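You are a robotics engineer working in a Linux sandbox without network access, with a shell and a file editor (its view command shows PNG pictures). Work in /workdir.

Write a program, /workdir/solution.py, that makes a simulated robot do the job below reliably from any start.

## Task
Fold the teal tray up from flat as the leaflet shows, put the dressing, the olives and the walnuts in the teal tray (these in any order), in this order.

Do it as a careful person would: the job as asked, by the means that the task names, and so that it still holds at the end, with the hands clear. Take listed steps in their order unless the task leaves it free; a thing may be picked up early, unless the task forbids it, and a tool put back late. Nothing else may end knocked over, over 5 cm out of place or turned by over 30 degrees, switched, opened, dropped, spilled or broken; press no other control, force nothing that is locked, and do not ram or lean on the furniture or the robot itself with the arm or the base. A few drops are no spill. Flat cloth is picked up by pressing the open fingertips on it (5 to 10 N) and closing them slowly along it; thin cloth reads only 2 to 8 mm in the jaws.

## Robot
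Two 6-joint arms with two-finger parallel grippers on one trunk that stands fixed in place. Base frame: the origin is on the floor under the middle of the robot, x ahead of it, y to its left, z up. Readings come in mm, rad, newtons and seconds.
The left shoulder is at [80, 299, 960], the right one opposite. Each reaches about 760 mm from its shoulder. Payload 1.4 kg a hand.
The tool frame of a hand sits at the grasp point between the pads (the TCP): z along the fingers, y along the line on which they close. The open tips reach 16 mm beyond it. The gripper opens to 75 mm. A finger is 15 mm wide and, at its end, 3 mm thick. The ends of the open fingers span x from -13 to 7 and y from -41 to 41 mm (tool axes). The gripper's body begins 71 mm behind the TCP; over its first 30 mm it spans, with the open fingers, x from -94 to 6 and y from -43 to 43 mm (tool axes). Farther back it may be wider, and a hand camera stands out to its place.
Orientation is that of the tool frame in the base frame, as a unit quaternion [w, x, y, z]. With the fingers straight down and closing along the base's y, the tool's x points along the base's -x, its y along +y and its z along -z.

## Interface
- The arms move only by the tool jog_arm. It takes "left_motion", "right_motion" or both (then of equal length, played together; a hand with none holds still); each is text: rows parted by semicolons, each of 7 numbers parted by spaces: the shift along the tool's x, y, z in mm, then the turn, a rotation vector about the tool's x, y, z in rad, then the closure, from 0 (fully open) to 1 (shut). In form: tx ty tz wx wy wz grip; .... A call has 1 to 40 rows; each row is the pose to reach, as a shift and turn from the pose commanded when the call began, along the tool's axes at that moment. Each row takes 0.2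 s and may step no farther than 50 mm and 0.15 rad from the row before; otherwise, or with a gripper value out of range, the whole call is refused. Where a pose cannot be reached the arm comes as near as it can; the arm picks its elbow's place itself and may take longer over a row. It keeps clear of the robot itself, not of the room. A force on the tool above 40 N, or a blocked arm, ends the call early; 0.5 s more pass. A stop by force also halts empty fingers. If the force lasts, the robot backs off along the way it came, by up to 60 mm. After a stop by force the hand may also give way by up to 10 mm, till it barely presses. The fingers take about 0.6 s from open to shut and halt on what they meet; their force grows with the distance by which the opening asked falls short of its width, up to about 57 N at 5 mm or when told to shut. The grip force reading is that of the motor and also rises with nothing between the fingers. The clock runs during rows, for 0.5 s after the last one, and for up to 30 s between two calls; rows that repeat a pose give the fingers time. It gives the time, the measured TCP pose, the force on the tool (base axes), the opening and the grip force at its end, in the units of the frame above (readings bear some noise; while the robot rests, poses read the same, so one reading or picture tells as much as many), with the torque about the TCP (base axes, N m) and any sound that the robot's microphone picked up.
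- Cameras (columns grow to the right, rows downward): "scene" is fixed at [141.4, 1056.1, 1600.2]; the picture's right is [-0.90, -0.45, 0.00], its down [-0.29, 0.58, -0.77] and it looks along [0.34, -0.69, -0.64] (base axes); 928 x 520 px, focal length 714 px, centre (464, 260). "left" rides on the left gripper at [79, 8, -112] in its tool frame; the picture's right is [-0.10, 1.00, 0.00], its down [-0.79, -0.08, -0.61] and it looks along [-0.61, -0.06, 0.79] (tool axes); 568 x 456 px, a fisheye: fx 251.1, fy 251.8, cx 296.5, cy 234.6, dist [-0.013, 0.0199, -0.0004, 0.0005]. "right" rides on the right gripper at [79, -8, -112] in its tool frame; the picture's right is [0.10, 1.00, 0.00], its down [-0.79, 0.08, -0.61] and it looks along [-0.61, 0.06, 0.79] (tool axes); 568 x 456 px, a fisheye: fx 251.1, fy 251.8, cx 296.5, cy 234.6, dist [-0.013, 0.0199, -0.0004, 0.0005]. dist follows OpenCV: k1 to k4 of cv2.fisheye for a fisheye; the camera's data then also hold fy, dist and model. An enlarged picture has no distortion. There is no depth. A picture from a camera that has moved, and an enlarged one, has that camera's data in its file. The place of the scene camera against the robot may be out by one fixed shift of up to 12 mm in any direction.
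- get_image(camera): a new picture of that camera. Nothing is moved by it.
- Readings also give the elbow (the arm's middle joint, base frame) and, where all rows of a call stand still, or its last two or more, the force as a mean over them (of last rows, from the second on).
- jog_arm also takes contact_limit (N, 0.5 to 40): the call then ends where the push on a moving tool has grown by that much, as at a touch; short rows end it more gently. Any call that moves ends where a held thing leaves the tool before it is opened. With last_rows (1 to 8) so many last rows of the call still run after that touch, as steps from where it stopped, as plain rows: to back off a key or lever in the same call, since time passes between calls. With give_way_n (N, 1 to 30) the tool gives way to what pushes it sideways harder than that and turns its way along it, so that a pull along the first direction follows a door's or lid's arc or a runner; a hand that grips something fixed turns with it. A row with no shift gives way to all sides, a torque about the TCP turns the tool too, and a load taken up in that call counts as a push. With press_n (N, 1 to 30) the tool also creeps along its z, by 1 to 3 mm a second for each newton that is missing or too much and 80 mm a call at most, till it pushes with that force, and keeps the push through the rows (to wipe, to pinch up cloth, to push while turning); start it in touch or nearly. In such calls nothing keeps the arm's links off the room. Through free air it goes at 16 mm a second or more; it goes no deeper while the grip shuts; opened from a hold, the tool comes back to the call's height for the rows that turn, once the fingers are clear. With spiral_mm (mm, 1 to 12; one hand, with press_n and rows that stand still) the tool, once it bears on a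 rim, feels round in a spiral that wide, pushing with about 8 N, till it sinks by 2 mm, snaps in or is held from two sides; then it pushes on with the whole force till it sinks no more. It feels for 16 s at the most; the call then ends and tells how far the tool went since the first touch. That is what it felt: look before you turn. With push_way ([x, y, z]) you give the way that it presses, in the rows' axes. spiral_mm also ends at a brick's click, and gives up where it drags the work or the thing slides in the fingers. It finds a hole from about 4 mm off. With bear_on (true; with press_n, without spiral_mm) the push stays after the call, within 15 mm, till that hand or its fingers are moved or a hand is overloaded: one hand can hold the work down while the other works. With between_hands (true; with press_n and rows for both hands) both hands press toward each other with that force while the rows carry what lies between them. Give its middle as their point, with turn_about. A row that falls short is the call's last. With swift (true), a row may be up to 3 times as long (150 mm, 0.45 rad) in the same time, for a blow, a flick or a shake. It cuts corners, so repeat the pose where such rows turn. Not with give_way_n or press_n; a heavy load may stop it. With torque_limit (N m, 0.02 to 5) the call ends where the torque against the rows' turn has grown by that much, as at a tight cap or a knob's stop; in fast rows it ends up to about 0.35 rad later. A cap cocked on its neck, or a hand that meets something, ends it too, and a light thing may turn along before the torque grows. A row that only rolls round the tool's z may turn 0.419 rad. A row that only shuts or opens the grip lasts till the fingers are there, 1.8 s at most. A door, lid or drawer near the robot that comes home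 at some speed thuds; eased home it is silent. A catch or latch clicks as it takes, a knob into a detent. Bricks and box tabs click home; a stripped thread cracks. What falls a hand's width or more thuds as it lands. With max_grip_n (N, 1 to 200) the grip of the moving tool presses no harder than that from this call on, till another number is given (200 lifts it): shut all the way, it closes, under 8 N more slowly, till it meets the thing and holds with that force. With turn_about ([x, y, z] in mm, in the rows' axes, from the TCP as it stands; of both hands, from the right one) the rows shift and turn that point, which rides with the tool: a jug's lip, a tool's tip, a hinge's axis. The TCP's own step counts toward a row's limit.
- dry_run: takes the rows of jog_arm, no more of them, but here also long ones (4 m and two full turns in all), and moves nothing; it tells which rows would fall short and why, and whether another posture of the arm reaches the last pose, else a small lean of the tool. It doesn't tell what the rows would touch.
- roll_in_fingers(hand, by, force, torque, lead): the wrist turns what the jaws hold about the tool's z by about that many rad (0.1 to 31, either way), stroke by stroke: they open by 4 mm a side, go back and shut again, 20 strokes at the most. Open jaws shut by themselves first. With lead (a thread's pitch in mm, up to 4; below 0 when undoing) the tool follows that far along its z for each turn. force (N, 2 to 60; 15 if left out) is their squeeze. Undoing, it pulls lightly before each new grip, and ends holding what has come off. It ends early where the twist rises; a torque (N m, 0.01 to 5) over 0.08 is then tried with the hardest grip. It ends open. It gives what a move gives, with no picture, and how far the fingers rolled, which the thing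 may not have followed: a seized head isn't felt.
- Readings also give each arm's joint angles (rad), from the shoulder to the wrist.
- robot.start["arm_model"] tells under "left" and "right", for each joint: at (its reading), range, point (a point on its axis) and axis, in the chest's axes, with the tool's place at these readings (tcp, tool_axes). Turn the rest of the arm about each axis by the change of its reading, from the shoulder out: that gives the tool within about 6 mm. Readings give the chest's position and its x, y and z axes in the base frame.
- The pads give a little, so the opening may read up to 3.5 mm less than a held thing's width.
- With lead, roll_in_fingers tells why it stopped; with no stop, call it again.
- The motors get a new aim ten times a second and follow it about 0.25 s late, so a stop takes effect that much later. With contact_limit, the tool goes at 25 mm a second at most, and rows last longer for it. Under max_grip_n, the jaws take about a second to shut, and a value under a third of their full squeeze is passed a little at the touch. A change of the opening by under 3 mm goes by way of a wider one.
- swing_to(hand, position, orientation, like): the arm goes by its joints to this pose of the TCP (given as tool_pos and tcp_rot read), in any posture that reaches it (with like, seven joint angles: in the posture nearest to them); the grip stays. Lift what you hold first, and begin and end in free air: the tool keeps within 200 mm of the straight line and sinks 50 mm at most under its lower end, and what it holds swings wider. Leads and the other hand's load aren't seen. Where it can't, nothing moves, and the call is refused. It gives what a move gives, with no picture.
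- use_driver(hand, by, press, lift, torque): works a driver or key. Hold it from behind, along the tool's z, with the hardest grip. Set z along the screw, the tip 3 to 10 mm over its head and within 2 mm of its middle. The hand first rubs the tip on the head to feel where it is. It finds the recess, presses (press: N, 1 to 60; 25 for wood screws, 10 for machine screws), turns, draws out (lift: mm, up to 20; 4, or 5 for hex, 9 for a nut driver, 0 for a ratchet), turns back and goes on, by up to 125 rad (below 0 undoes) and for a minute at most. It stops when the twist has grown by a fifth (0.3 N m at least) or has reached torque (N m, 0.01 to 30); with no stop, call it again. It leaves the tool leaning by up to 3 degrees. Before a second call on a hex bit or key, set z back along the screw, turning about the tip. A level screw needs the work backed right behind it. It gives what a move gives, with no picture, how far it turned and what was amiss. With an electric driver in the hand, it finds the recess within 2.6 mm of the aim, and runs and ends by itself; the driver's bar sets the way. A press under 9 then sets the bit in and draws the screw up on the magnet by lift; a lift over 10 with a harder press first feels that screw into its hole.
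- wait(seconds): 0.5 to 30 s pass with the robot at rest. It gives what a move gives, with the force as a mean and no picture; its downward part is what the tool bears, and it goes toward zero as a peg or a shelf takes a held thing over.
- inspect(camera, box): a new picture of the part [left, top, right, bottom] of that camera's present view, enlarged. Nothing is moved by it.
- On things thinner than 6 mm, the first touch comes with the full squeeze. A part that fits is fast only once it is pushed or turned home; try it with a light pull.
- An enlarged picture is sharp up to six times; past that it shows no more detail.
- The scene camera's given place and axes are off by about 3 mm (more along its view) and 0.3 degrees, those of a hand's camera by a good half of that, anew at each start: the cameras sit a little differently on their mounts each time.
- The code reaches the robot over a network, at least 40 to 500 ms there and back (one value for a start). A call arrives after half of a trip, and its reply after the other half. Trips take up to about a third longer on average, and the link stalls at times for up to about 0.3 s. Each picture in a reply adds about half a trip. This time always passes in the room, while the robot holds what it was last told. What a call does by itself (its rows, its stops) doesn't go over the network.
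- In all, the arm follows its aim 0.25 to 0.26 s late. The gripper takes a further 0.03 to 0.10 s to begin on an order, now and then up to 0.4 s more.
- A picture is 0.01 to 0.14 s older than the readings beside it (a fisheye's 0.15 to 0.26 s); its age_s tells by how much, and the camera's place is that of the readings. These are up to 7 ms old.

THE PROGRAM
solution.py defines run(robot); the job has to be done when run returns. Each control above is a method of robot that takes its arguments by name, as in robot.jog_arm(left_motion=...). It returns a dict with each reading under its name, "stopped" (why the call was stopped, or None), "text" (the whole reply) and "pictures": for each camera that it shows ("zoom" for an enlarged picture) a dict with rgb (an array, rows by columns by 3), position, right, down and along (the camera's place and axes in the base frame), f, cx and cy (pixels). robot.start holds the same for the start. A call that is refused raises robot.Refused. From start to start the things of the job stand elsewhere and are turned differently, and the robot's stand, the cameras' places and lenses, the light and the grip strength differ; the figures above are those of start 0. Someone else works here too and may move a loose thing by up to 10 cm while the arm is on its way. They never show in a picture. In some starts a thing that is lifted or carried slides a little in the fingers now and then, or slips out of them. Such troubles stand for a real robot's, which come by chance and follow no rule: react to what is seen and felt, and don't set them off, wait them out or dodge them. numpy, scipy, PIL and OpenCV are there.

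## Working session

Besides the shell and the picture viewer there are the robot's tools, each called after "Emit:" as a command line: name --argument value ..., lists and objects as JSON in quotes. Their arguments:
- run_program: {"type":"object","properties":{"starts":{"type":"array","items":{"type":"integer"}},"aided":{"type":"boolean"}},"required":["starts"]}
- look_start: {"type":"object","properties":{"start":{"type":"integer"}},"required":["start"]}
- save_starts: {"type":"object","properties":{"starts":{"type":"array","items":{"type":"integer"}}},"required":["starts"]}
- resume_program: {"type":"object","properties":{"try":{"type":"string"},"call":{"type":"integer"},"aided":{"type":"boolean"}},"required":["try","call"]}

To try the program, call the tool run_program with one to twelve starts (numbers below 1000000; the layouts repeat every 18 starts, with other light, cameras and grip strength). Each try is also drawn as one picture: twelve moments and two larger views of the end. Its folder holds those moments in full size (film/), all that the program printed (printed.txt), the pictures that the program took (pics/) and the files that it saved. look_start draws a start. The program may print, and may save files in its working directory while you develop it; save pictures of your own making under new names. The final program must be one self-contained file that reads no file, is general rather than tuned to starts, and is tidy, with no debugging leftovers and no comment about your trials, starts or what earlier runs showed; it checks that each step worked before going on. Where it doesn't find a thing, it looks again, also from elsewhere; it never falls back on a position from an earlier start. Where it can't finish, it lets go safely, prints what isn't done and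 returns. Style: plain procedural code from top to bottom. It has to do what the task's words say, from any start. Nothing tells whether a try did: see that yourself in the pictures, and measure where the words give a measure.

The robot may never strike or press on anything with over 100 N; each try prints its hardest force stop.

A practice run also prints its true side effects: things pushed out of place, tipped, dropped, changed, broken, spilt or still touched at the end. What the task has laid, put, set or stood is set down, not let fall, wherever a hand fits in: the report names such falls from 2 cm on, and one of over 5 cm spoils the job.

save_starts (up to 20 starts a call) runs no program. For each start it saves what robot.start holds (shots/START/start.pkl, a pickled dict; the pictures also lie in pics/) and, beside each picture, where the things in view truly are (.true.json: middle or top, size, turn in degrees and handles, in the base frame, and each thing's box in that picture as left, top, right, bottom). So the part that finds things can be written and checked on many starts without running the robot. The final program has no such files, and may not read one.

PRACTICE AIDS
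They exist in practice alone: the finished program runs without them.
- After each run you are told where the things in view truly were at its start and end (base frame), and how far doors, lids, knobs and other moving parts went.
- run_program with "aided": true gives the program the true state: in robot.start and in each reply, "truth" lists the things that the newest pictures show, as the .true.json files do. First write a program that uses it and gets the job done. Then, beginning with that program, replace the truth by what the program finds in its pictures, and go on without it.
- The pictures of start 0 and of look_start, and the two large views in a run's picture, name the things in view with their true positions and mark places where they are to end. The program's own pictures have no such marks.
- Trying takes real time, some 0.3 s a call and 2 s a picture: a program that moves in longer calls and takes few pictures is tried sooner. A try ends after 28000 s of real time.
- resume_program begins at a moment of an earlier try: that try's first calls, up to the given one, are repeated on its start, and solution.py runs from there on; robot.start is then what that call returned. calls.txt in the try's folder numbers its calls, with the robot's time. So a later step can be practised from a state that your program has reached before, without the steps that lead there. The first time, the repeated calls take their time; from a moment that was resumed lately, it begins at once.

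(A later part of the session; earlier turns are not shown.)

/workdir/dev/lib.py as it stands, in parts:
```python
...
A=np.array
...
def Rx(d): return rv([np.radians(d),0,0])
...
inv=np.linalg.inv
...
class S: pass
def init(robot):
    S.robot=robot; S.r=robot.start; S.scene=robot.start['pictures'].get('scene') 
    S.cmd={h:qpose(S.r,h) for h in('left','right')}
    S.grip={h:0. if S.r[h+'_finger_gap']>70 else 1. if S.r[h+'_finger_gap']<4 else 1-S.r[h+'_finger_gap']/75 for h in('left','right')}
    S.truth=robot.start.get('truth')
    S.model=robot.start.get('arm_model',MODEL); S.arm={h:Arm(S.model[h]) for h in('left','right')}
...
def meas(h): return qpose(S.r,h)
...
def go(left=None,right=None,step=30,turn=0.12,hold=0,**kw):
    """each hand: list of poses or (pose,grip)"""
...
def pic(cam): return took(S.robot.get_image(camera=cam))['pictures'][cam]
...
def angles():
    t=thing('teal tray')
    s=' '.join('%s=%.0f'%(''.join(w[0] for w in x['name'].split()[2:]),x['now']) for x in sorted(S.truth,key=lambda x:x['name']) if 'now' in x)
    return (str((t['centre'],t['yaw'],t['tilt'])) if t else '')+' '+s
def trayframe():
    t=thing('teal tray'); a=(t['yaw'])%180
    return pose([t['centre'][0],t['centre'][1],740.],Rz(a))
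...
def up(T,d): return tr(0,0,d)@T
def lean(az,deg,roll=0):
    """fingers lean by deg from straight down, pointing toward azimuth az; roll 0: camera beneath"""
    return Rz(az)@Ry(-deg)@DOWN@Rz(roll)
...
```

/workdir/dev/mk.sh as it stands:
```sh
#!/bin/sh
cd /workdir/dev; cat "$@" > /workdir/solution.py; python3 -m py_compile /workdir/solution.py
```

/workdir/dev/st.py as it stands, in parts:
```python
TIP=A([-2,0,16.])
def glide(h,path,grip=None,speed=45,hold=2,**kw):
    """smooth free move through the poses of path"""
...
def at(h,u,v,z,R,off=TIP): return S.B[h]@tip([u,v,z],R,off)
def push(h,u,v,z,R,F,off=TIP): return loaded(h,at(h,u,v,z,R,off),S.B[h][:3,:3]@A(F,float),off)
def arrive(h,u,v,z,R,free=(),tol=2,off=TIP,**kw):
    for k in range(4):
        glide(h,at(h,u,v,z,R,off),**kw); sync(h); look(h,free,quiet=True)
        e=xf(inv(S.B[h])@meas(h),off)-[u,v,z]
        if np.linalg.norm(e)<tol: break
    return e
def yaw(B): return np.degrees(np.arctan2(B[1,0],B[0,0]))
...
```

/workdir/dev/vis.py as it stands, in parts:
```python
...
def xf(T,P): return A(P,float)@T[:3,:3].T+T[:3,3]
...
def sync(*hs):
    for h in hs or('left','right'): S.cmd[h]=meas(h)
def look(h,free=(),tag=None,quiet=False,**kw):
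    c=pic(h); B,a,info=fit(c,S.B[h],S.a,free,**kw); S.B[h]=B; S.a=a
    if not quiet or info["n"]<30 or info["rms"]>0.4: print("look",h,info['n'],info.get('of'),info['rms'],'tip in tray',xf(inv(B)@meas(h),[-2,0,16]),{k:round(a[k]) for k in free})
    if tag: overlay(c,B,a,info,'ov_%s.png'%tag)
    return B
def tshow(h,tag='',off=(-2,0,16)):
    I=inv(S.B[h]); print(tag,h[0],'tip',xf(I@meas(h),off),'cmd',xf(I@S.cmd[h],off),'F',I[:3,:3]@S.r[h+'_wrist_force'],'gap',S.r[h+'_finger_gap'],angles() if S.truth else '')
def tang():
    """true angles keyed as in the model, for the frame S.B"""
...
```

```bash
cd /workdir; cat runs/009_start2/printed.txt | cut -c1-150; echo; cat runs/010_start2/printed.txt | cut -c1-150 | tail -14; echo;  cat runs/011_start2/printed.txt | cut -c1-150 | tail -9; echo; grep -v look runs/013_start2/printed.txt | cut -c1-130 | head -24; echo; grep -E "lift|free" runs/022_start2/printed.txt runs/022_start17/printed.txt -h | cut -c1-130
```

```text
look left 126 126 0.13 tip in tray [ 31.1 -56.   14.1] tilt [-1.4  0.7 -0.1] {}
 l tip [ 30.  -53.4   5.7] cmd [ 30.  -53.4   5.7] F [-0.6  0.6  0.9] gap 75.0 [413, 118, 741] -82 t0| W -0 -0 | +e 0 0 o0 t-0 i-0 | -e 0 0 o0 t-0 i?
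 l tip [ 29.6 -54.9   2.5] cmd [ 30.  -54.4   0.4] F [-2.1 -1.9  6.7] gap 74.8 [413, 118, 741] -82 t0| W -0 -0 | +e 0 0 o0 t-0 i-0 | -e 0 0 o0 t-0 i?
look left 115 115 0.17 tip in tray [ 29.4 -54.1   3.4] tilt [-1.5  0.8 -0. ] {}
 l tip [ 28.4 -51.3   1.6] cmd [ 30.  -41.4   0.4] F [-1.5 -1.9  6.6] gap 75.0 [413, 118, 741] -82 t0| W -0 -0 | +e 0 0 o0 t-0 i-0 | -e 0 0 o0 t-0 i?
look left 111 111 0.12 tip in tray [ 29.6 -53.8   1.5] tilt [-1.4  1.2 -0.3] {}
 l tip [ 28.8 -54.2   1. ] cmd [ 30.  -44.9  -0.2] F [ 0.5 -0.2  5.5] gap 70.8 [413, 118, 741] -82 t0| W 0 0 | +e 0 0 o0 t-0 i-0 | -e 0 0 o0 t-0 i?
look left 106 106 0.16 tip in tray [ 29.3 -54.4   1.4] tilt [-1.4  1.3 -0.4] {}
 l tip [ 29.  -54.1   1.3] cmd [ 30.  -45.9  -0.8] F [-0.9 -3.4  8.5] gap 68.6 [413, 118, 741] -82 t0| W 0 1 | +e 0 0 o0 t-0 i-0 | -e 0 0 o0 t-0 i?
look left 104 104 0.2 tip in tray [ 29.4 -53.6   1.7] tilt [-1.5  1.2 -0.4] {}
 l tip [ 29.3 -54.1   1.8] cmd [ 30.  -46.9  -1.5] F [-1.2 -3.9 10.5] gap 64.7 [412, 117, 741] -82 t0| W 0 2 | +e 0 0 o0 t-0 i-0 | -e 0 0 o0 t-0 i?
look left 106 106 0.15 tip in tray [ 29.3 -55.8   1.6] tilt [-1.5  1.  -0.1] {}
 l tip [ 29.6 -56.    2. ] cmd [ 30.  -47.9  -2.2] F [-1.5 -3.4 12.1] gap 61.0 [410, 117, 741] -82 t0| W 0 2 | +e 0 0 o0 t-0 i-0 | -e 0 0 o0 t-0 i?
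look left 108 108 0.18 tip in tray [ 29.2 -57.6   2.2] tilt [-1.5  0.9 -0.1] {}
 l tip [ 29.7 -56.4   2.4] cmd [ 30.  -48.9  -3. ] F [-2.2 -2.7 14.8] gap 57.7 [410, 117, 741] -82 t0| W 0 1 | +e 0 0 o0 t-0 i-0 | -e -0 0 o0 t-0 i?
look left 111 112 0.19 tip in tray [ 29.2 -55.9   3. ] tilt [-1.4  0.9 -0. ] {}
 l tip [ 29.9 -54.7   3.2] cmd [ 30.  -49.9  -3.9] F [-2.1 -1.8 15.4] gap 53.6 [410, 117, 741] -82 t0| W 0 1 | +e 0 0 o0 t-0 i-0 | -e -0 0 o0 t-0 i?
look left 105 105 0.24 tip in tray [ 29.3 -54.1   3.2] tilt [-1.3  0.9  0. ] {}
8 l tip [ 30.7 -54.3   4.7] cmd [ 30.  -56.2  -1.5] F [-0.9  2.9 16.9] gap 50.6 [411, 118, 741] -82 t0| W 0 1 | +e 0 0 o0 t-0 i-0 | -e -0 0 o0 t-0 i?
16 l tip [ 30.6 -53.7   7.8] cmd [ 30.  -54.    1.6] F [-3.5  4.3 20.1] gap 48.2 [412, 118, 741] -82 t0| W 0 1 | +e 0 0 o0 t-0 i-0 | -e 0 0 o0 t-0 i?
24 l tip [ 30.2 -53.8  10.7] cmd [ 30.  -51.5   4.2] F [-1.1  5.7 18.4] gap 44.5 [415, 118, 741] -82 t0| W 0 1 | +e 0 0 o0 t-0 i-0 | -e 0 0 o0 t-0 i?
rel l tip [ 30.4 -61.1  14. ] cmd [ 30.  -58.3   7.2] F [-0.8  6.8 18.3] gap 59.3 [415, 118, 741] -82 t0| W 0 1 | +e 0 0 o0 t-0 i-0 | -e 0 0 o0 t-0 i?
 l tip [ 30.9 -71.3  77.9] cmd [ 30. -71.  80.] F [2.5 2.9 0.1] gap 69.7 [415, 118, 741] -82 t0| W 0 1 | +e 0 0 o0 t-0 i-0 | -e 0 0 o0 t-0 i?

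 l tip [ 31.4 -57.4   0.7] cmd [ 30. -54.  -9.] F [-4.  -3.4 22.3] gap 58.1 [412, 118, 741] -82 t0| W 0 1 | +e 0 0 o0 t-0 i-0 | -e 0 0 o0 t-0 i?
look left 110 111 0.18 tip in tray [ 30.4 -59.3   1.9] tilt [-1.3  1.1  0.6] {}
   ! ['stops so far: 1, the hardest at 40 N']
3 l tip [ 30.7 -58.1   3.1] cmd [ 30.  -54.   -7.6] F [-3.2 -0.2 23.7] gap 53.9 [412, 118, 741] -82 t0| W 0 0 | +e 0 1 o0 t-0 i-0 | -e 0 0 o0 t-0 i?
   ! ['stops so far: 1, the hardest at 40 N']
7 l tip [ 30.3 -57.1   5.2] cmd [ 30.  -52.8  -5.8] F [-2.7  1.5 23.8] gap 51.4 [413, 118, 741] -82 t0| W 0 0 | +e 0 1 o0 t-0 i-0 | -e 0 0 o0 t-0 i?
   ! ['stops so far: 1, the hardest at 40 N']
14 l tip [ 29.8 -57.1   8.2] cmd [ 30.  -51.3  -3. ] F [-2.8  4.1 25.6] gap 49.9 [413, 118, 741] -82 t0| W 0 0 | +e 0 1 o0 t-0 i-0 | -e 0 0 o0 t-0 i?
   ! ['stops so far: 1, the hardest at 40 N']
22 l tip [ 29.6 -55.9  11.4] cmd [ 30.  -49.3  -0. ] F [-1.8  5.6 23.7] gap 47.3 [414, 118, 741] -82 t0| W 0 0 | +e 0 1 o0 t-0 i-0 | -e 0 0 o0 t-0 i?
   ! ['stops so far: 1, the hardest at 40 N']
rel l tip [ 29.8 -61.3  13.9] cmd [ 30.  -54.8   2.2] F [-2.3  5.7 24.9] gap 59.9 [414, 118, 741] -82 t0| W 0 0 | +e 0 1 o0 t-0 i-0 | -e 0 0 o0 t-0 i?
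   ! ['stops so far: 1, the hardest at 40 N']
 l tip [ 29.5 -56.1  75.9] cmd [ 30. -56.  80.] F [ 0.6 -0.1  0.4] gap 70.0 [413, 118, 741] -82 t0| W 0 0 | +e 0 1 o0 t-0 i-0 | -e 0 0 o0 t-0 i?

look left 108 109 0.2 tip in tray [ 36.2 -93.5  -0.5] tilt [-1.4  0.4 -0.2] {}
 l tip [ 33.5 -86.9   1.4] cmd [ 35. -64.   3.] F [-0.3 -8.3 -0.9] gap 0.0 [422, 131, 741] -82 t0| W 0 2 | +e 0 0 o0 t-0 i-0 | -e 0 0 o0 t-0 i?
look left 95 96 0.14 tip in tray [ 35.6 -90.6   2.5] tilt [-1.5  1.2 -0.5] {}
 l tip [ 34.7 -88.9  11.5] cmd [ 35. -64.  12.] F [ -0.2 -10.6  -2.9] gap 0.0 [422, 131, 742] -82 t1| W 1 12 | +e 0 0 o0 t-0 i-0 | -e 0 0 o0 t-0 i?
 l tip [ 36.7 -64.6  16.1] cmd [ 35. -64.  20.] F [ 0.5 -0.7 -1.5] gap 0.0 [422, 131, 741] -82 t0| W 1 -0 | +e 0 0 o0 t-0 i-0 | -e 0 0 o0 t-0 i?
 l tip [ 37.6 -62.1  23.4] cmd [ 35. -64.  27.] F [-0.4 -2.8  0.1] gap 0.0 [422, 131, 741] -82 t0| W 1 -0 | +e 0 0 o0 t-0 i-0 | -e 0 0 o0 t-0 i?
 l tip [ 37.6 -62.1  23.4] cmd [ 35. -64.  27.] F [-0.4 -2.8  0.1] gap 0.0 [422, 131, 741] -82 t0| W 1 -0 | +e 0 0 o0 t-0 i-0 | -e 0 0 o0 t-0 i?
 l tip [ 37.1 -97.9  25.3] cmd [  35. -100.   27.] F [1.3 3.5 1.1] gap 0.0 [422, 131, 741] -82 t0| W 1 -0 | +e 0 0 o0 t-0 i-0 | -e 0 0 o0 t-0 i?
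 l tip [ 38.2 -98.7  76.1] cmd [  35. -100.   80.] F [-3.1 -4.7  0.7] gap 0.0 [422, 131, 741] -82 t0| W 1 -0 | +e 0 0 o0 t-0 i-0 | -e 0 0 o0 t-0 i?

   ! ["stopped in row 12 (left hand): the force on the tool changed by as much as was asked; the commanded pose now lies on the ro
touch l t 6.9 p [447.1 399.2 755.8] m-c [0. 0. 0.] [0. 0. 0.] F [-1.8, -0.4, 1.0] gap 0.0
(0, 0, -10) moved [-5.8 -1.5 -8.7] F [3.4, 1.0, 30.3]
   ! ['stopped in row 2 (left hand): the force on the tool passed its limit at 46 N (the readings are from after the stop); the co
(0, 0, -20) moved [-1.5  0.9 -2.1] F [0.5, -0.3, 15.1]
   ! ['stopped in row 4 (left hand): the force on the tool passed its limit at 56 N (the readings are from after the stop); the co
(8, 0, -20) moved [-12.6  -2.1  -1.8] F [-1.3, -0.1, 13.4]
   ! ['stopped in row 3 (left hand): the force on the tool passed its limit at 56 N (the readings are from after the stop); the co
(-8, 0, -20) moved [-15.2  -0.3  -1.9] F [1.4, -1.0, 13.7]
   ! ['stopped in row 3 (left hand): the force on the tool passed its limit at 57 N (the readings are from after the stop); the co
(0, 8, -20) moved [-14.6   0.   -1.4] F [2.6, -0.4, 12.5]
   ! ['stopped in row 3 (left hand): the force on the tool passed its limit at 52 N (the readings are from after the stop); the co
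(0, -8, -20) moved [-15.5  -0.5  -1.5] F [1.8, 0.8, 12.0]
(0, 0, -10) moved [-20.1  -1.1  -9.3] F [0.8, 1.4, 36.2]
(0, 0, -3) moved [-14.3  -0.5  -2.6] F [1.7, 1.0, 21.8]
   ! ["stopped in row 11 (right hand): the force on the tool changed by as much as was asked; the commanded pose now lies on the r
touch r t 22.4 p [ 397.9 -299.7  755.7] m-c [0. 0. 0.] [0. 0. 0.] F [0.0, -0.8, 1.8] gap 0.0
(0, 0, -10) moved [-4.3  0.6 -4.8] F [2.5, -0.8, 28.7]
   ! ['stopped in row 2 (right hand): the force on the tool passed its limit at 45 N (the readings are from after the stop); the c
(0, 0, -20) moved [-1.7 -0.2 -1.7] F [2.2, 0.4, 13.5]
   ! ['stopped in row 4 (right hand): the force on the tool passed its limit at 52 N (the readings are from after the stop); the c
(8, 0, -20) moved [-11.4  -0.1  -1.4] F [0.8, -0.5, 12.9]
   ! ['stopped in row 3 (right hand): the force on the tool passed its limit at 60 N (the readings are from after the stop); the c
(-8, 0, -20) moved [-14.   -0.8  -1.5] F [0.2, 0.3, 12.0]

lift 10 l tip [ 31.2 -83.7   0.2] cmd [ 31.2 -83.7   0.2] F [ 0.2 -7.6 -2.3] gap 0.0 [347, 207, 741] -88 t0| W 0 3 | +e ? 0 o0 t-0
free l tip [ 31.1 -83.8   1.4] cmd [ 31.1 -83.8   1.4] F [ 1.3 -7.  -1.4] gap 0.0 [347, 207, 741] -88 t0| W 0 4 | +e ? 0 o0 t-0 i0
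lift 14 l tip [ 30.5 -81.8  -0.5] cmd [ 30.5 -81.8  -0.5] F [ 1.1 -9.2  2.3] gap 0.0 [346, 207, 741] -88 t0| W 0 0 | +e ? 0 o0 t-0
free l tip [ 30.7 -81.6  -0.7] cmd [ 30.7 -81.6  -0.7] F [ 0.6 -9.5  2.4] gap 0.0 [345, 207, 741] -88 t0| W 0 -0 | +e ? 0 o0 t-0 i
lift 10 l tip [ 31.5 -92.7   0.7] cmd [ 31.5 -92.7   0.7] F [0.6 2.5 0.9] gap 0.0 [342, 207, 741] -86 t0| W 0 0 | +e 0 0 o0 t-0 i?
free l tip [ 30.  -90.6  22.4] cmd [ 30. -97.  24.] F [ 1.1  1.4 -0.7] gap 0.0 [342, 207, 741] -86 t0| W 0 0 | +e 0 0 o0 t-0 i? | 
lift 18 l tip [37.1 -5.7 28.1] cmd [37.2 -6.2 26.7] F [ 0.7 -2.2 -1.7] gap 0.0 [303, 197, 741] -68 t0| W 0 0 | +e 0 ? o0 t-0 i? | 
free l tip [ 29.2 -97.5  24.4] cmd [ 30. -97.  24.] F [-0.3  1.7  1. ] gap 0.0 [303, 197, 741] -68 t0| W 0 0 | +e 0 ? o0 t-0 i? | 
lift 10 l tip [50.7 81.1 24.9] cmd [50.7 81.1 24.9] F [0.2 0.3 1. ] gap 0.0 [303, 197, 741] -68 t0| W -0 0 | +e 0 ? o0 t-0 i0 | -e
free l tip [50.7 81.1 24.9] cmd [50.7 81.1 24.9] F [-0.3 -1.   0.6] gap 0.0 [303, 197, 741] -68 t0| W -0 0 | +e 0 ? o0 t-0 i0 | -e
lift 14 l tip [50.9 81.3 22.6] cmd [50.9 81.3 22.6] F [ 0.9 -0.7  0.7] gap 0.0 [303, 197, 741] -68 t0| W -0 0 | +e 0 ? o0 t-0 i0 |
free l tip [50.9 81.3 22.6] cmd [50.9 81.3 22.6] F [-0.3  0.6  0.7] gap 0.0 [303, 197, 741] -68 t0| W -0 0 | +e 0 ? o0 t-0 i0 | -e
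lift 10 l tip [51.2 81.4 21.2] cmd [51.2 81.4 21.2] F [ 0.7 -0.1 -1.4] gap 0.0 [303, 197, 741] -68 t0| W -0 0 | +e 0 ? o0 t-0 i0 |
free l tip [51.2 81.4 21.2] cmd [51.2 81.4 21.2] F [-0.3  0.1  0.7] gap 0.0 [303, 197, 741] -68 t0| W -0 0 | +e 0 ? o0 t-0 i0 | -e
lift 18 l tip [51.6 81.4 20.8] cmd [51.6 81.4 20.8] F [ 0.4 -1.   1.1] gap 0.0 [303, 197, 741] -68 t0| W -0 0 | +e 0 ? o0 t-0 i0 |
free l tip [51.6 81.4 20.8] cmd [51.6 81.4 20.8] F [0.2 0.2 1. ] gap 0.0 [303, 197, 741] -68 t0| W -0 0 | +e 0 ? o0 t-0 i0 | -e 1 
lift 10 l tip [ 33.9 -35.4  25. ] cmd [ 34.7 -34.6  25. ] F [ 0.3 -1.5 -1.2] gap 0.0 [414, 85, 741] -51 t0| W ? 0 | +e ? ? o? t? i
free l tip [ 30.2 -94.   24.1] cmd [ 30. -97.  24.] F [-0.1  2.6  0.3] gap 0.0 [414, 85, 741] -51 t0| W ? 0 | +e ? ? o? t? i? | -e
lift 14 l tip [ 35.9 -20.   24. ] cmd [ 36.3 -20.   25.1] F [ 0.1 -1.2 -0.2] gap 0.0 [414, 85, 741] -51 t0| W ? 0 | +e ? ? o? t? i
free l tip [ 30.5 -94.1  23.1] cmd [ 30. -97.  24.] F [0.8 3.5 0.6] gap 0.0 [414, 85, 741] -51 t0| W ? 0 | +e ? ? o? t? i? | -e 0 
lift 10 l tip [ 34.9 -36.5  24.6] cmd [ 35.4 -35.1  24.8] F [-0.  -0.1 -2.2] gap 0.0 [414, 85, 741] -51 t0| W ? 0 | +e ? ? o? t? i
free l tip [ 29.9 -98.4  26.3] cmd [ 30. -97.  24.] F [ 1.1  1.5 -0.6] gap 0.0 [414, 85, 741] -51 t0| W ? 0 | +e ? ? o? t? i-0 | -
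lift 18 l tip [46.5 -7.9 25.1] cmd [46.3 -7.5 26.1] F [ 0.4 -0.4 -1.3] gap 0.0 [414, 85, 741] -51 t0| W 0 0 | +e ? ? o? t-0 i-0 | 
free l tip [ 31.1 -96.9  23.8] cmd [ 30. -97.  24.] F [2.4 2.6 0.6] gap 0.0 [414, 85, 741] -51 t0| W 0 0 | +e ? ? o? t-0 i-0 | -e 
lift 10 l tip [27.3 38.  31.4] cmd [26.2 38.4 32.1] F [ 0.  -0.3 -2.5] gap 0.0 [415, 85, 741] -51 t0| W ? 0 | +e ? ? o? t? i? | -e
free l tip [30.3 94.8 25. ] cmd [30. 97. 24.] F [-0.9 -1.7 -1.3] gap 0.0 [415, 85, 741] -51 t0| W ? 0 | +e ? ? o? t? i? | -e 0 1 o
    go(left=[at(h,30,s*97,24,R)],step=20); tshow(h,'free'); S.a[k]=tang()[k]
```

```bash
cd /workdir/dev; cat > e18.py <<'EOF'
W=[('wall',1),('wall',-1)]
def cs(a): return np.cos(np.radians(a)),np.sin(np.radians(a))
def nip(s,G,N,le,gap,rolls,u=0):
    h='left'; R0=lean(180,le); yo=-s; k=('wall',s)
    oo=A([4,yo*gap/2,16.5]); oi=A([4,-yo*(gap/2+1),16.5])
    R=Rx(-5*s)@R0
    if xf(inv(S.B[h])@meas(h),TIP)[2]>30:
        glide(h,at(h,u,s*95,50,R,oo),grip=1-gap/75); sync(h); look(h,W,quiet=True)
    else: go(left=(None,1-gap/75),max_grip_n=200)
    arrive(h,u,s*94,5,R,free=W,off=oo)
    go(left=[at(h,u,s*93,0,R,oo),push(h,u,s*93,0,R,[0,0,-4],oo),push(h,u,s*86,0,R,[0,-s*3,-3],oo)],step=6,hold=1)
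    look(h,W,quiet=True)
    p=xf(inv(S.B[h])@meas(h),oo); v=p[1]-s*(gap+1); u=p[0]
    P=lambda phi,N,g:(push(h,u,v,1.5,Rx(s*phi)@R0,[0,0,-N],oi),g)
    go(left=[P(-3,N/3,1-gap/75),P(-3,N*.7,1-gap/75)],step=49)
    go(left=[P(-3,N*.7,1)],max_grip_n=G); g0=S.r['left_finger_gap']; f0=S.r['left_gripper_force']
    r=go(left=[P(a,N,1) for a in rolls],step=49,turn=0.149,max_grip_n=G)
    w=tang()[k]
    print('s',s,'G',G,'N',N,'le',le,'pad',p[1:],'gap',g0,S.r['left_finger_gap'],'f',f0,S.r['left_gripper_force'],'Fz',S.r['left_wrist_force'][2],'W %.0f'%w,end=' ')
    if w>15: pic(h)
    go(left=[P(rolls[-1],N/2,0)],max_grip_n=200)
    go(left=[at(h,u,v,12,Rx(s*rolls[-1])@R0,oi),at(h,u,s*96,20,R,oo)],hold=1)
    print('rest',angles()[:32]); S.a[k]=tang()[k]; sync(h)
    return w>25
def run(robot):
    init(robot)
    B=trayframe(); S.B={'left':B,'right':B}
    for s,le in((-1,10),(1,22)):
        for G,N,rolls in[(7,14,(-1,2,8,16,24,30)),(10,18,(-1,2,8,16,24,30)),(5,12,(-1,5,13,21,29)),(14,22,(-1,5,13,21,29))]:
            if nip(s,G,N,le,70,rolls): break
        glide('left',up(S.cmd['left'],60))
EOF
./mk.sh lib.py vis.py st.py e18.py
```

```text
(no output)
```

Emit:
run_program --starts '[2]' --aided true

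```text
start 2: the program ran to its end; ended at 147 s after 103 calls; force stops 0; side effects: none; picture: runs/029_start2/film.png
truly, at the start (base frame, mm): teal tray middle [413.0, 118.0, 741.0], turned -82.0 degrees; dressing middle [659.0, -130.0, 796.0], turned -46.0 degrees; teal tray inside top [417.0, 118.0, 742.0], turned -82.0 degrees; olives middle [667.0, -209.0, 790.0], turned -38.0 degrees; walnuts middle [675.0, -289.0, 783.0], turned -30.0 degrees; teal tray front wall middle [347.0, 109.0, 741.0], turned to -0.0 degrees (shut 90.0, open 0.0); teal tray left front ear middle [332.0, 230.0, 741.0], turned to 0.0 degrees (shut 90.0, open 0.0); teal tray right front ear middle [365.0, -12.0, 741.0], turned to 0.0 degrees (shut 90.0, open 0.0); teal tray left outer wall middle [396.0, 244.0, 741.0], turned to 0.0 degrees (shut 90.0, open 0.0); teal tray right outer wall middle [431.0, -8.0, 741.0], turned to 0.0 degrees (shut 90.0, open 0.0); teal tray left wall top middle [393.0, 267.0, 741.0], turned to -0.0 degrees (shut 90.0, open 0.0); teal tray right wall top middle [434.0, -31.0, 741.0], turned to -0.0 degrees (shut 90.0, open 0.0); teal tray back wall middle [480.0, 127.0, 741.0], turned to -0.0 degrees (shut 90.0, open 0.0); teal tray left inner wall middle [390.0, 289.0, 741.0], turned to -0.0 degrees (shut 90.0, open 0.0); teal tray right inner wall middle [437.0, -53.0, 741.0], turned to -0.0 degrees (shut 90.0, open 0.0); teal tray left back ear middle [461.0, 248.0, 741.0], turned to 0.0 degrees (shut 90.0, open 0.0)
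truly, at the end (base frame, mm): teal tray middle [236.0, 51.0, 46.0], turned -69.0 degrees; dressing middle [659.0, -130.0, 796.0], turned -46.0 degrees; teal tray inside top [232.0, 49.0, 47.0], turned -69.0 degrees; olives middle [667.0, -209.0, 790.0], turned -38.0 degrees; walnuts middle [675.0, -289.0, 783.0], turned -30.0 degrees
truly, parts that move: teal tray front wall turns from 90 (shut) to 0 (open) degrees: -0 at the start, -0 to -0 on the way, -0 at the end; teal tray left front ear turns from 90 (shut) to 0 (open) degrees: 0 at the start, 0 to 0 on the way, -0 at the end; teal tray right front ear turns from 90 (shut) to 0 (open) degrees: 0 at the start, 0 to 0.4 on the way, 0.4 at the end; teal tray left outer wall turns from 90 (shut) to 0 (open) degrees: 0 at the start, 0 to 0.4 on the way, 0.2 at the end; teal tray right outer wall turns from 90 (shut) to 0 (open) degrees: 0 at the start, 0 to 0.2 on the way, 0.2 at the end; teal tray left wall top turns from 90 (shut) to 0 (open) degrees: -0 at the start, -0 to -0 on the way, -0 at the end; teal tray right wall top turns from 90 (shut) to 0 (open) degrees: -0 at the start, -0 to -0 on the way, -0 at the end; teal tray back wall turns from 90 (shut) to 0 (open) degrees: -0 at the start, -0 to 3.3 on the way, 0.1 at the end
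s -1 G 7 N 14 le 10 pad [-88.5  -0.9] gap 0.0 0.0 f 8.6 8.8 Fz -0.4 W 0 rest [374, 113, 741] -82 t0| W -0 0 |
s -1 G 10 N 18 le 10 pad [-88.7  -0.7] gap 0.0 0.0 f 2.2 0.1 Fz 1.6 W -0 rest [332, 107, 741] -80 t0| W -0 0 |
s -1 G 5 N 12 le 10 pad [-89.3  -1.2] gap 50.0 30.4 f 4.0 0.1 Fz 0.1 W 0 rest [318, 106, 741] -80 t0| W -0 0 |
s -1 G 14 N 22 le 10 pad [-88.5  -0.9] gap 40.4 25.4 f 10.4 0.1 Fz 0.0 W 0 rest [249, 99, 629] -82 t65| W -0 0 |
   ! ['heard: thud']
look left 0 None 9 tip in tray [-4.4 61.5 55.3] {('wall', 1): -1, ('wall', -1): 0}
look left 0 None 9 tip in tray [-5.3 58.9 11.3] {('wall', 1): -1, ('wall', -1): 0}
look left 0 None 9 tip in tray [-5.7 42.8  5.9] {('wall', 1): -1, ('wall', -1): 0}
s 1 G 7 N 14 le 22 pad [77.2 -1.2] gap 0.0 0.0 f 34.1 33.6 Fz 1.1 W -0 rest [236, 51, 47] -69 t154| W -0 0 |
look left 0 None 9 tip in tray [-5.4 59.2 10.5] {('wall', 1): 0, ('wall', -1): 0}
look left 0 None 9 tip in tray [-4.1 43.1  7.3] {('wall', 1): 0, ('wall', -1): 0}
s 1 G 10 N 18 le 22 pad [77.5  0.5] gap 0.0 0.0 f 44.1 44.1 Fz 1.3 W -0 rest [236, 51, 46] -69 t154| W -0 0 |
look left 0 None 9 tip in tray [-5.  59.2 10.7] {('wall', 1): 0, ('wall', -1): 0}
look left 0 None 9 tip in tray [-5.4 42.5  8.4] {('wall', 1): 0, ('wall', -1): 0}
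s 1 G 5 N 12 le 22 pad [76.9  1. ] gap 0.0 0.0 f 43.9 43.4 Fz 0.8 W -0 rest [236, 51, 46] -69 t154| W -0 0 |
look left 0 None 9 tip in tray [-6.5 59.9 10.3] {('wall', 1): 0, ('wall', -1): 0}
look left 0 None 9 tip in tray [-4.3 41.7  5. ] {('wall', 1): 0, ('wall', -1): 0}
s 1 G 14 N 22 le 22 pad [76.1 -2. ] gap 0.0 0.0 f 32.7 32.8 Fz 1.8 W -0 rest [236, 51, 46] -69 t154| W -0 0 |
```

```bash
cd /workdir/dev; cat > e18.py <<'EOF'
W=[('wall',1),('wall',-1)]
def cs(a): return np.cos(np.radians(a)),np.sin(np.radians(a))
def nip(s,G,N,le,gap,rolls,u=0):
    h='left'; R0=lean(180,le); yo=-s; k=('wall',s)
    oo=A([4,yo*gap/2,16.5]); oi=A([4,-yo*(gap/2+1),16.5])
    def rep(tag,lk=True):
        if lk: look(h,quiet=True)
        g=S.r['left_finger_gap']; M=inv(S.B[h])@meas(h)
        print(tag,'out',xf(M,[4,yo*g/2,16.5])[1:],'in',xf(M,[4,-yo*g/2,16.5])[1:],'gap',g,'f',S.r['left_gripper_force'],'F',(S.B[h][:3,:3].T@S.r['left_wrist_force'])[1:],angles()[:32])
    R=Rx(-5*s)@R0
    glide(h,at(h,u,s*95,50,R,oo),grip=1-gap/75,max_grip_n=200); sync(h); look(h,W,quiet=True)
    arrive(h,u,s*94,5,R,free=W,off=oo)
    go(left=[at(h,u,s*93,0,R,oo),push(h,u,s*93,0,R,[0,0,-4],oo),push(h,u,s*86,0,R,[0,-s*3,-3],oo)],step=6,hold=1)
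    rep('touch')
    p=xf(inv(S.B[h])@meas(h),oo); v=p[1]-s*(gap+1); u=p[0]; z=p[2]+1.5
    P=lambda phi,N,g:(push(h,u,v,z,Rx(s*phi)@R0,[0,0,-N],oi),g)
    go(left=[P(-4,N/3,1-gap/75),P(-4,N*.7,1-gap/75)],step=49,hold=1); rep('press')
    go(left=[P(-4,N*.7,1-(gap-8)/75)],max_grip_n=G); rep('close')
    r=go(left=[P(a,N,1-(gap-20)/75) for a in rolls],step=49,turn=0.149,max_grip_n=G); rep('roll',False)
    w=tang()[k]
    if w>15: pic(h)
    go(left=[P(rolls[-1],0,1-gap/75)],max_grip_n=200)
    go(left=[at(h,u,v,12,Rx(s*rolls[-1])@R0,oi),at(h,u,s*96,20,R,oo)],hold=1)
    print('rest',angles()[:32]); S.a[k]=tang()[k]; sync(h)
    return w>25
def run(robot):
    init(robot)
    B=trayframe(); S.B={'left':B,'right':B}
    for s,le in((-1,10),):
        for G,N,rolls in[(6,26,(-1,2,8,16,24,30)),(9,28,(-1,5,13,21,29))]:
            if nip(s,G,N,le,70,rolls): break
        glide('left',up(S.cmd['left'],60))
EOF
./mk.sh lib.py vis.py st.py e18.py
```

```text
(no output)
```

Emit:
run_program --starts '[4]' --aided true

```text
start 4: the program ran to its end; ended at 47 s after 31 calls; force stops 0; side effects: none; picture: runs/030_start4/film.png
truly, at the start (base frame, mm): teal tray middle [437.0, 168.0, 741.0], turned 117.0 degrees; dressing middle [339.0, -148.0, 796.0], turned 33.0 degrees; teal tray inside top [434.0, 166.0, 742.0], turned 117.0 degrees; olives middle [419.0, -155.0, 790.0], turned 41.0 degrees; walnuts middle [499.0, -162.0, 783.0], turned 49.0 degrees; teal tray back wall middle [377.0, 138.0, 741.0], turned to -0.0 degrees (shut 90.0, open 0.0); teal tray right back ear middle [324.0, 248.0, 741.0], turned to 0.0 degrees (shut 90.0, open 0.0); teal tray right outer wall middle [381.0, 281.0, 741.0], turned to 0.0 degrees (shut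 90.0, open 0.0); teal tray right wall top middle [370.0, 302.0, 741.0], turned to -0.0 degrees (shut 90.0, open 0.0); teal tray right inner wall middle [360.0, 323.0, 741.0], turned to -0.0 degrees (shut 90.0, open 0.0); teal tray front wall middle [497.0, 198.0, 741.0], turned to -0.0 degrees (shut 90.0, open 0.0); teal tray right front ear middle [441.0, 307.0, 741.0], turned to 0.0 degrees (shut 90.0, open 0.0); teal tray left back ear middle [434.0, 29.0, 741.0], turned to 0.0 degrees (shut 90.0, open 0.0); teal tray left outer wall middle [494.0, 54.0, 741.0], turned to 0.0 degrees (shut 90.0, open 0.0); teal tray left wall top middle [505.0, 33.0, 741.0], turned to -0.0 degrees (shut 90.0, open 0.0); teal tray left front ear middle [551.0, 87.0, 741.0], turned to 0.0 degrees (shut 90.0, open 0.0)
truly, at the end (base frame, mm): teal tray middle [420.0, 159.0, 741.0], turned 117.0 degrees; dressing middle [339.0, -148.0, 796.0], turned 33.0 degrees; teal tray inside top [417.0, 157.0, 742.0], turned 117.0 degrees; olives middle [419.0, -155.0, 790.0], turned 41.0 degrees; walnuts middle [499.0, -162.0, 783.0], turned 49.0 degrees; teal tray front wall middle [480.0, 189.0, 741.0], turned to 0.6 degrees (shut 90.0, open 0.0); teal tray right front ear middle [423.0, 298.0, 741.0], turned to 0.4 degrees (shut 90.0, open 0.0); teal tray left front ear middle [534.0, 79.0, 741.0], turned to 0.1 degrees (shut 90.0, open 0.0); teal tray back wall middle [361.0, 129.0, 741.0], turned to -0.0 degrees (shut 90.0, open 0.0); teal tray right outer wall middle [363.0, 272.0, 741.0], turned to 0.2 degrees (shut 90.0, open 0.0); teal tray left outer wall middle [478.0, 46.0, 741.0], turned to 0.6 degrees (shut 90.0, open 0.0); teal tray right wall top middle [353.0, 293.0, 741.0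], turned to -0.0 degrees (shut 90.0, open 0.0); tray leaflet middle [672.0, 261.0, 873.0], turned -88.0 degrees; teal tray left wall top middle [488.0, 25.0, 741.0], turned to -0.0 degrees (shut 90.0, open 0.0); teal tray right back ear middle [307.0, 239.0, 741.0], turned to 0.2 degrees (shut 90.0, open 0.0); teal tray right inner wall middle [342.0, 314.0, 741.0], turned to -0.0 degrees (shut 90.0, open 0.0)
truly, parts that move: teal tray back wall turns from 90 (shut) to 0 (open) degrees: -0 at the start, -0 to -0 on the way, -0 at the end; teal tray right back ear turns from 90 (shut) to 0 (open) degrees: 0 at the start, 0 to 0.2 on the way, 0.2 at the end; teal tray right outer wall turns from 90 (shut) to 0 (open) degrees: 0 at the start, 0 to 0.2 on the way, 0.2 at the end; teal tray right wall top turns from 90 (shut) to 0 (open) degrees: -0 at the start, -0 to -0 on the way, -0 at the end; teal tray right inner wall turns from 90 (shut) to 0 (open) degrees: -0 at the start, -0 to -0 on the way, -0 at the end; teal tray front wall turns from 90 (shut) to 0 (open) degrees: -0 at the start, -0 to 0.6 on the way, 0.6 at the end; teal tray right front ear turns from 90 (shut) to 0 (open) degrees: 0 at the start, 0 to 0.4 on the way, 0.4 at the end; teal tray left back ear turns from 90 (shut) to 0 (open) degrees: 0 at the start, 0 to 0 on the way, 0 at the end
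touch out [-87.4   1.5] in [-17.4   6.9] gap 70.2 f 0.5 F [-5.   4.1] [437, 168, 741] 117 t0| W -0 -0 
press out [-87.2   0.9] in [-17.9   4.6] gap 69.4 f 0.0 F [ 2.9 18.1] [437, 168, 741] 117 t0| W -0 -0 
close out [-87.3   1.2] in [-23.7   4. ] gap 63.7 f 0.1 F [ 2.1 20.1] [437, 168, 741] 117 t0| W -0 -0 
roll out [-60.   22.2] in [-16.9  -0.7] gap 48.9 f 0.1 F [-3.9  9. ] [429, 164, 741] 117 t0| W -0 0 |
rest [427, 162, 741] 117 t0| W -0 1 |
touch out [-92.5   0.6] in [-22.    5.5] gap 70.7 f 2.2 F [-3.2  3.2] [427, 162, 741] 117 t0| W -0 1 |
press out [-92.4  -0.3] in [-22.6   3.2] gap 69.9 f 0.1 F [ 5.4 21.5] [427, 162, 741] 117 t0| W -0 1 |
close out [-93.6   0.2] in [-30.8   3.1] gap 62.9 f 0.0 F [ 5.4 23.4] [427, 162, 741] 117 t0| W -0 1 |
roll out [-71.3  21.3] in [-27.5  -1.4] gap 49.4 f 0.0 F [-1.8 14.2] [423, 161, 741] 117 t0| W -0 1 |
rest [420, 159, 741] 117 t0| W -0 1 |
```

```bash
cd /workdir/dev; cat > w.py <<'EOF'
SIDE={'left':-1,'right':1}
OTHER={'left':'right','right':'left'}
OFF=A([4,0,16.5])
W=[('wall',1),('wall',-1)]
def both(f,**kw): return go(left=f('left',-1),right=f('right',1),**kw)
def cs(a): return np.cos(np.radians(a)),np.sin(np.radians(a))
def posture(): return {'left':lean(180,22),'right':lean(0 if yaw(S.B['left'])<125 else 180,22)}
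def bend(h,H=8,N=22,top=55):
    """the other hand holds its wall flat, h swings the rest of the blank up about that wall's crease"""
    R=posture(); o=OTHER[h]; s=SIDE[h]; a0=S.a.get(('wall',s),0)
    arrive(o,0,-s*64,8,R[o],off=OFF,free=W,tol=3)
    edge=A([92+42*cs(a0)[0],42*cs(a0)[1]]); r=np.linalg.norm(edge); t0=np.degrees(np.arctan2(edge[1],edge[0]))
    low=max(0,edge[1]-9); v0=edge[0]-46
    arrive(h,0,s*(v0+7),low+5,R[h],off=OFF,free=W)
    go(**{o:[at(o,0,-s*64,1.5,R[o],OFF)]+[push(o,0,-s*64,1.5,R[o],[0,s*3*f,-N*f],OFF) for f in(0.3,0.65,1)],
          h:[at(h,0,s*(v0+6),low+3,R[h],OFF)]*2+[at(h,0,s*(v0+6),low,R[h],OFF),push(h,0,s*(v0+6),low,R[h],[0,0,-4*(low==0)],OFF)]},step=49)
    def arc(a,Hn):
        c,n=cs(a+t0); return push(h,0,s*(r*c-44),r*n-edge[1]+low,R[h],[0,-s*(Hn*c+0.8*n),0],OFF)
    go(**{h:[push(h,0,s*(v0+2),low,R[h],[0,-s*H*f,-3*(low==0)],OFF) for f in(0.5,1,1)]},step=49); tshow(h,'push',OFF)
    go(**{h:[arc(a,H) for a in(0.5,3,8,15,24,33,42,50,55) if a<=top]},step=49); tshow(h,'top',OFF)
    w=tang()[('wall',-s)]
    go(**{h:[arc(top-10,H/2),arc(top-20,0),at(h,0,s*105,55,R[h],OFF)]},step=49)
    go(**{o:[at(o,0,-s*64,1.5,R[o],OFF),at(o,0,-s*64,8,R[o],OFF),at(o,0,-s*66,30,R[o],OFF),at(o,0,-s*100,35,R[o],OFF)]},step=20,hold=1)
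    print('rest',angles()[:32]); S.a.update(tang()); sync()
    for k in SIDE: look(k,W,quiet=True)
    return w>30
def crease(s,le=12,w=15):
    h='left'; R0=lean(180,le); k=('wall',s)
    def P(g,phi,z=1.5,N=0):
        R=Rx(s*phi)@R0; y=-s*np.sign(R0[1,1]); off=A([4,y*(g/2+2.2),16.5])
        return push(h,0,s*w,z,R,[0,0,-N],off),1-g/75
    glide(h,P(75,0,70)[0],grip=0); sync(h); look(h,W)
    a0=S.a[k]; w=max(w,46+42*cs(a0)[0]-70)
    glide(h,P(75,3,12)[0]); sync(h); look(h,W)
    go(left=[P(75,3,5),P(75,3),P(75,3,N=8),P(75,3,N=16)],step=8); tshow(h,'down')
    t=42*cs(a0)[1]-4; rows=[]
    for a in np.linspace(a0,90,7):
        D,z=44-w+42*cs(a)[0],42*cs(a)[1]; L=np.hypot(D,z); phi=min(32,np.degrees(np.arctan2(z,D)-np.arcsin(t/L)))
        rows.append(P(min(75,D*cs(phi)[0]+z*cs(phi)[1]),phi,N=16))
    go(left=rows,turn=0.1,hold=1); tshow(h,'90')
    end=(44-w)/1.7
    for g,N in[(34,18),(end+5,22),(end,26)]:
        go(left=P(g,32,N=N),turn=0.06,hold=2); tshow(h,'g%d'%g)
    pic(h)
    go(left=[P(35,32,N=12),P(62,20,N=8),P(62,20,10),P(62,20,60)],turn=0.1); tshow(h,'free')
    S.a.update(tang()); sync(h); look(h,W,tag='c%d'%s)
EOF
cat > e19.py <<'EOF'
def run(robot):
    init(robot)
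    B=trayframe(); S.B={'left':B,'right':B}; R=posture()
    for h,s in SIDE.items():
        glide(h,[at(h,-s*30,s*110,150,R[h],OFF)],grip=1); arrive(h,0,s*100,30,R[h],off=OFF,tol=30)
    for h in('right','left'):
        for k in range(4):
            if bend(h): break
        else: return
EOF
./mk.sh lib.py vis.py st.py w.py e19.py
```

```text
(no output)
```

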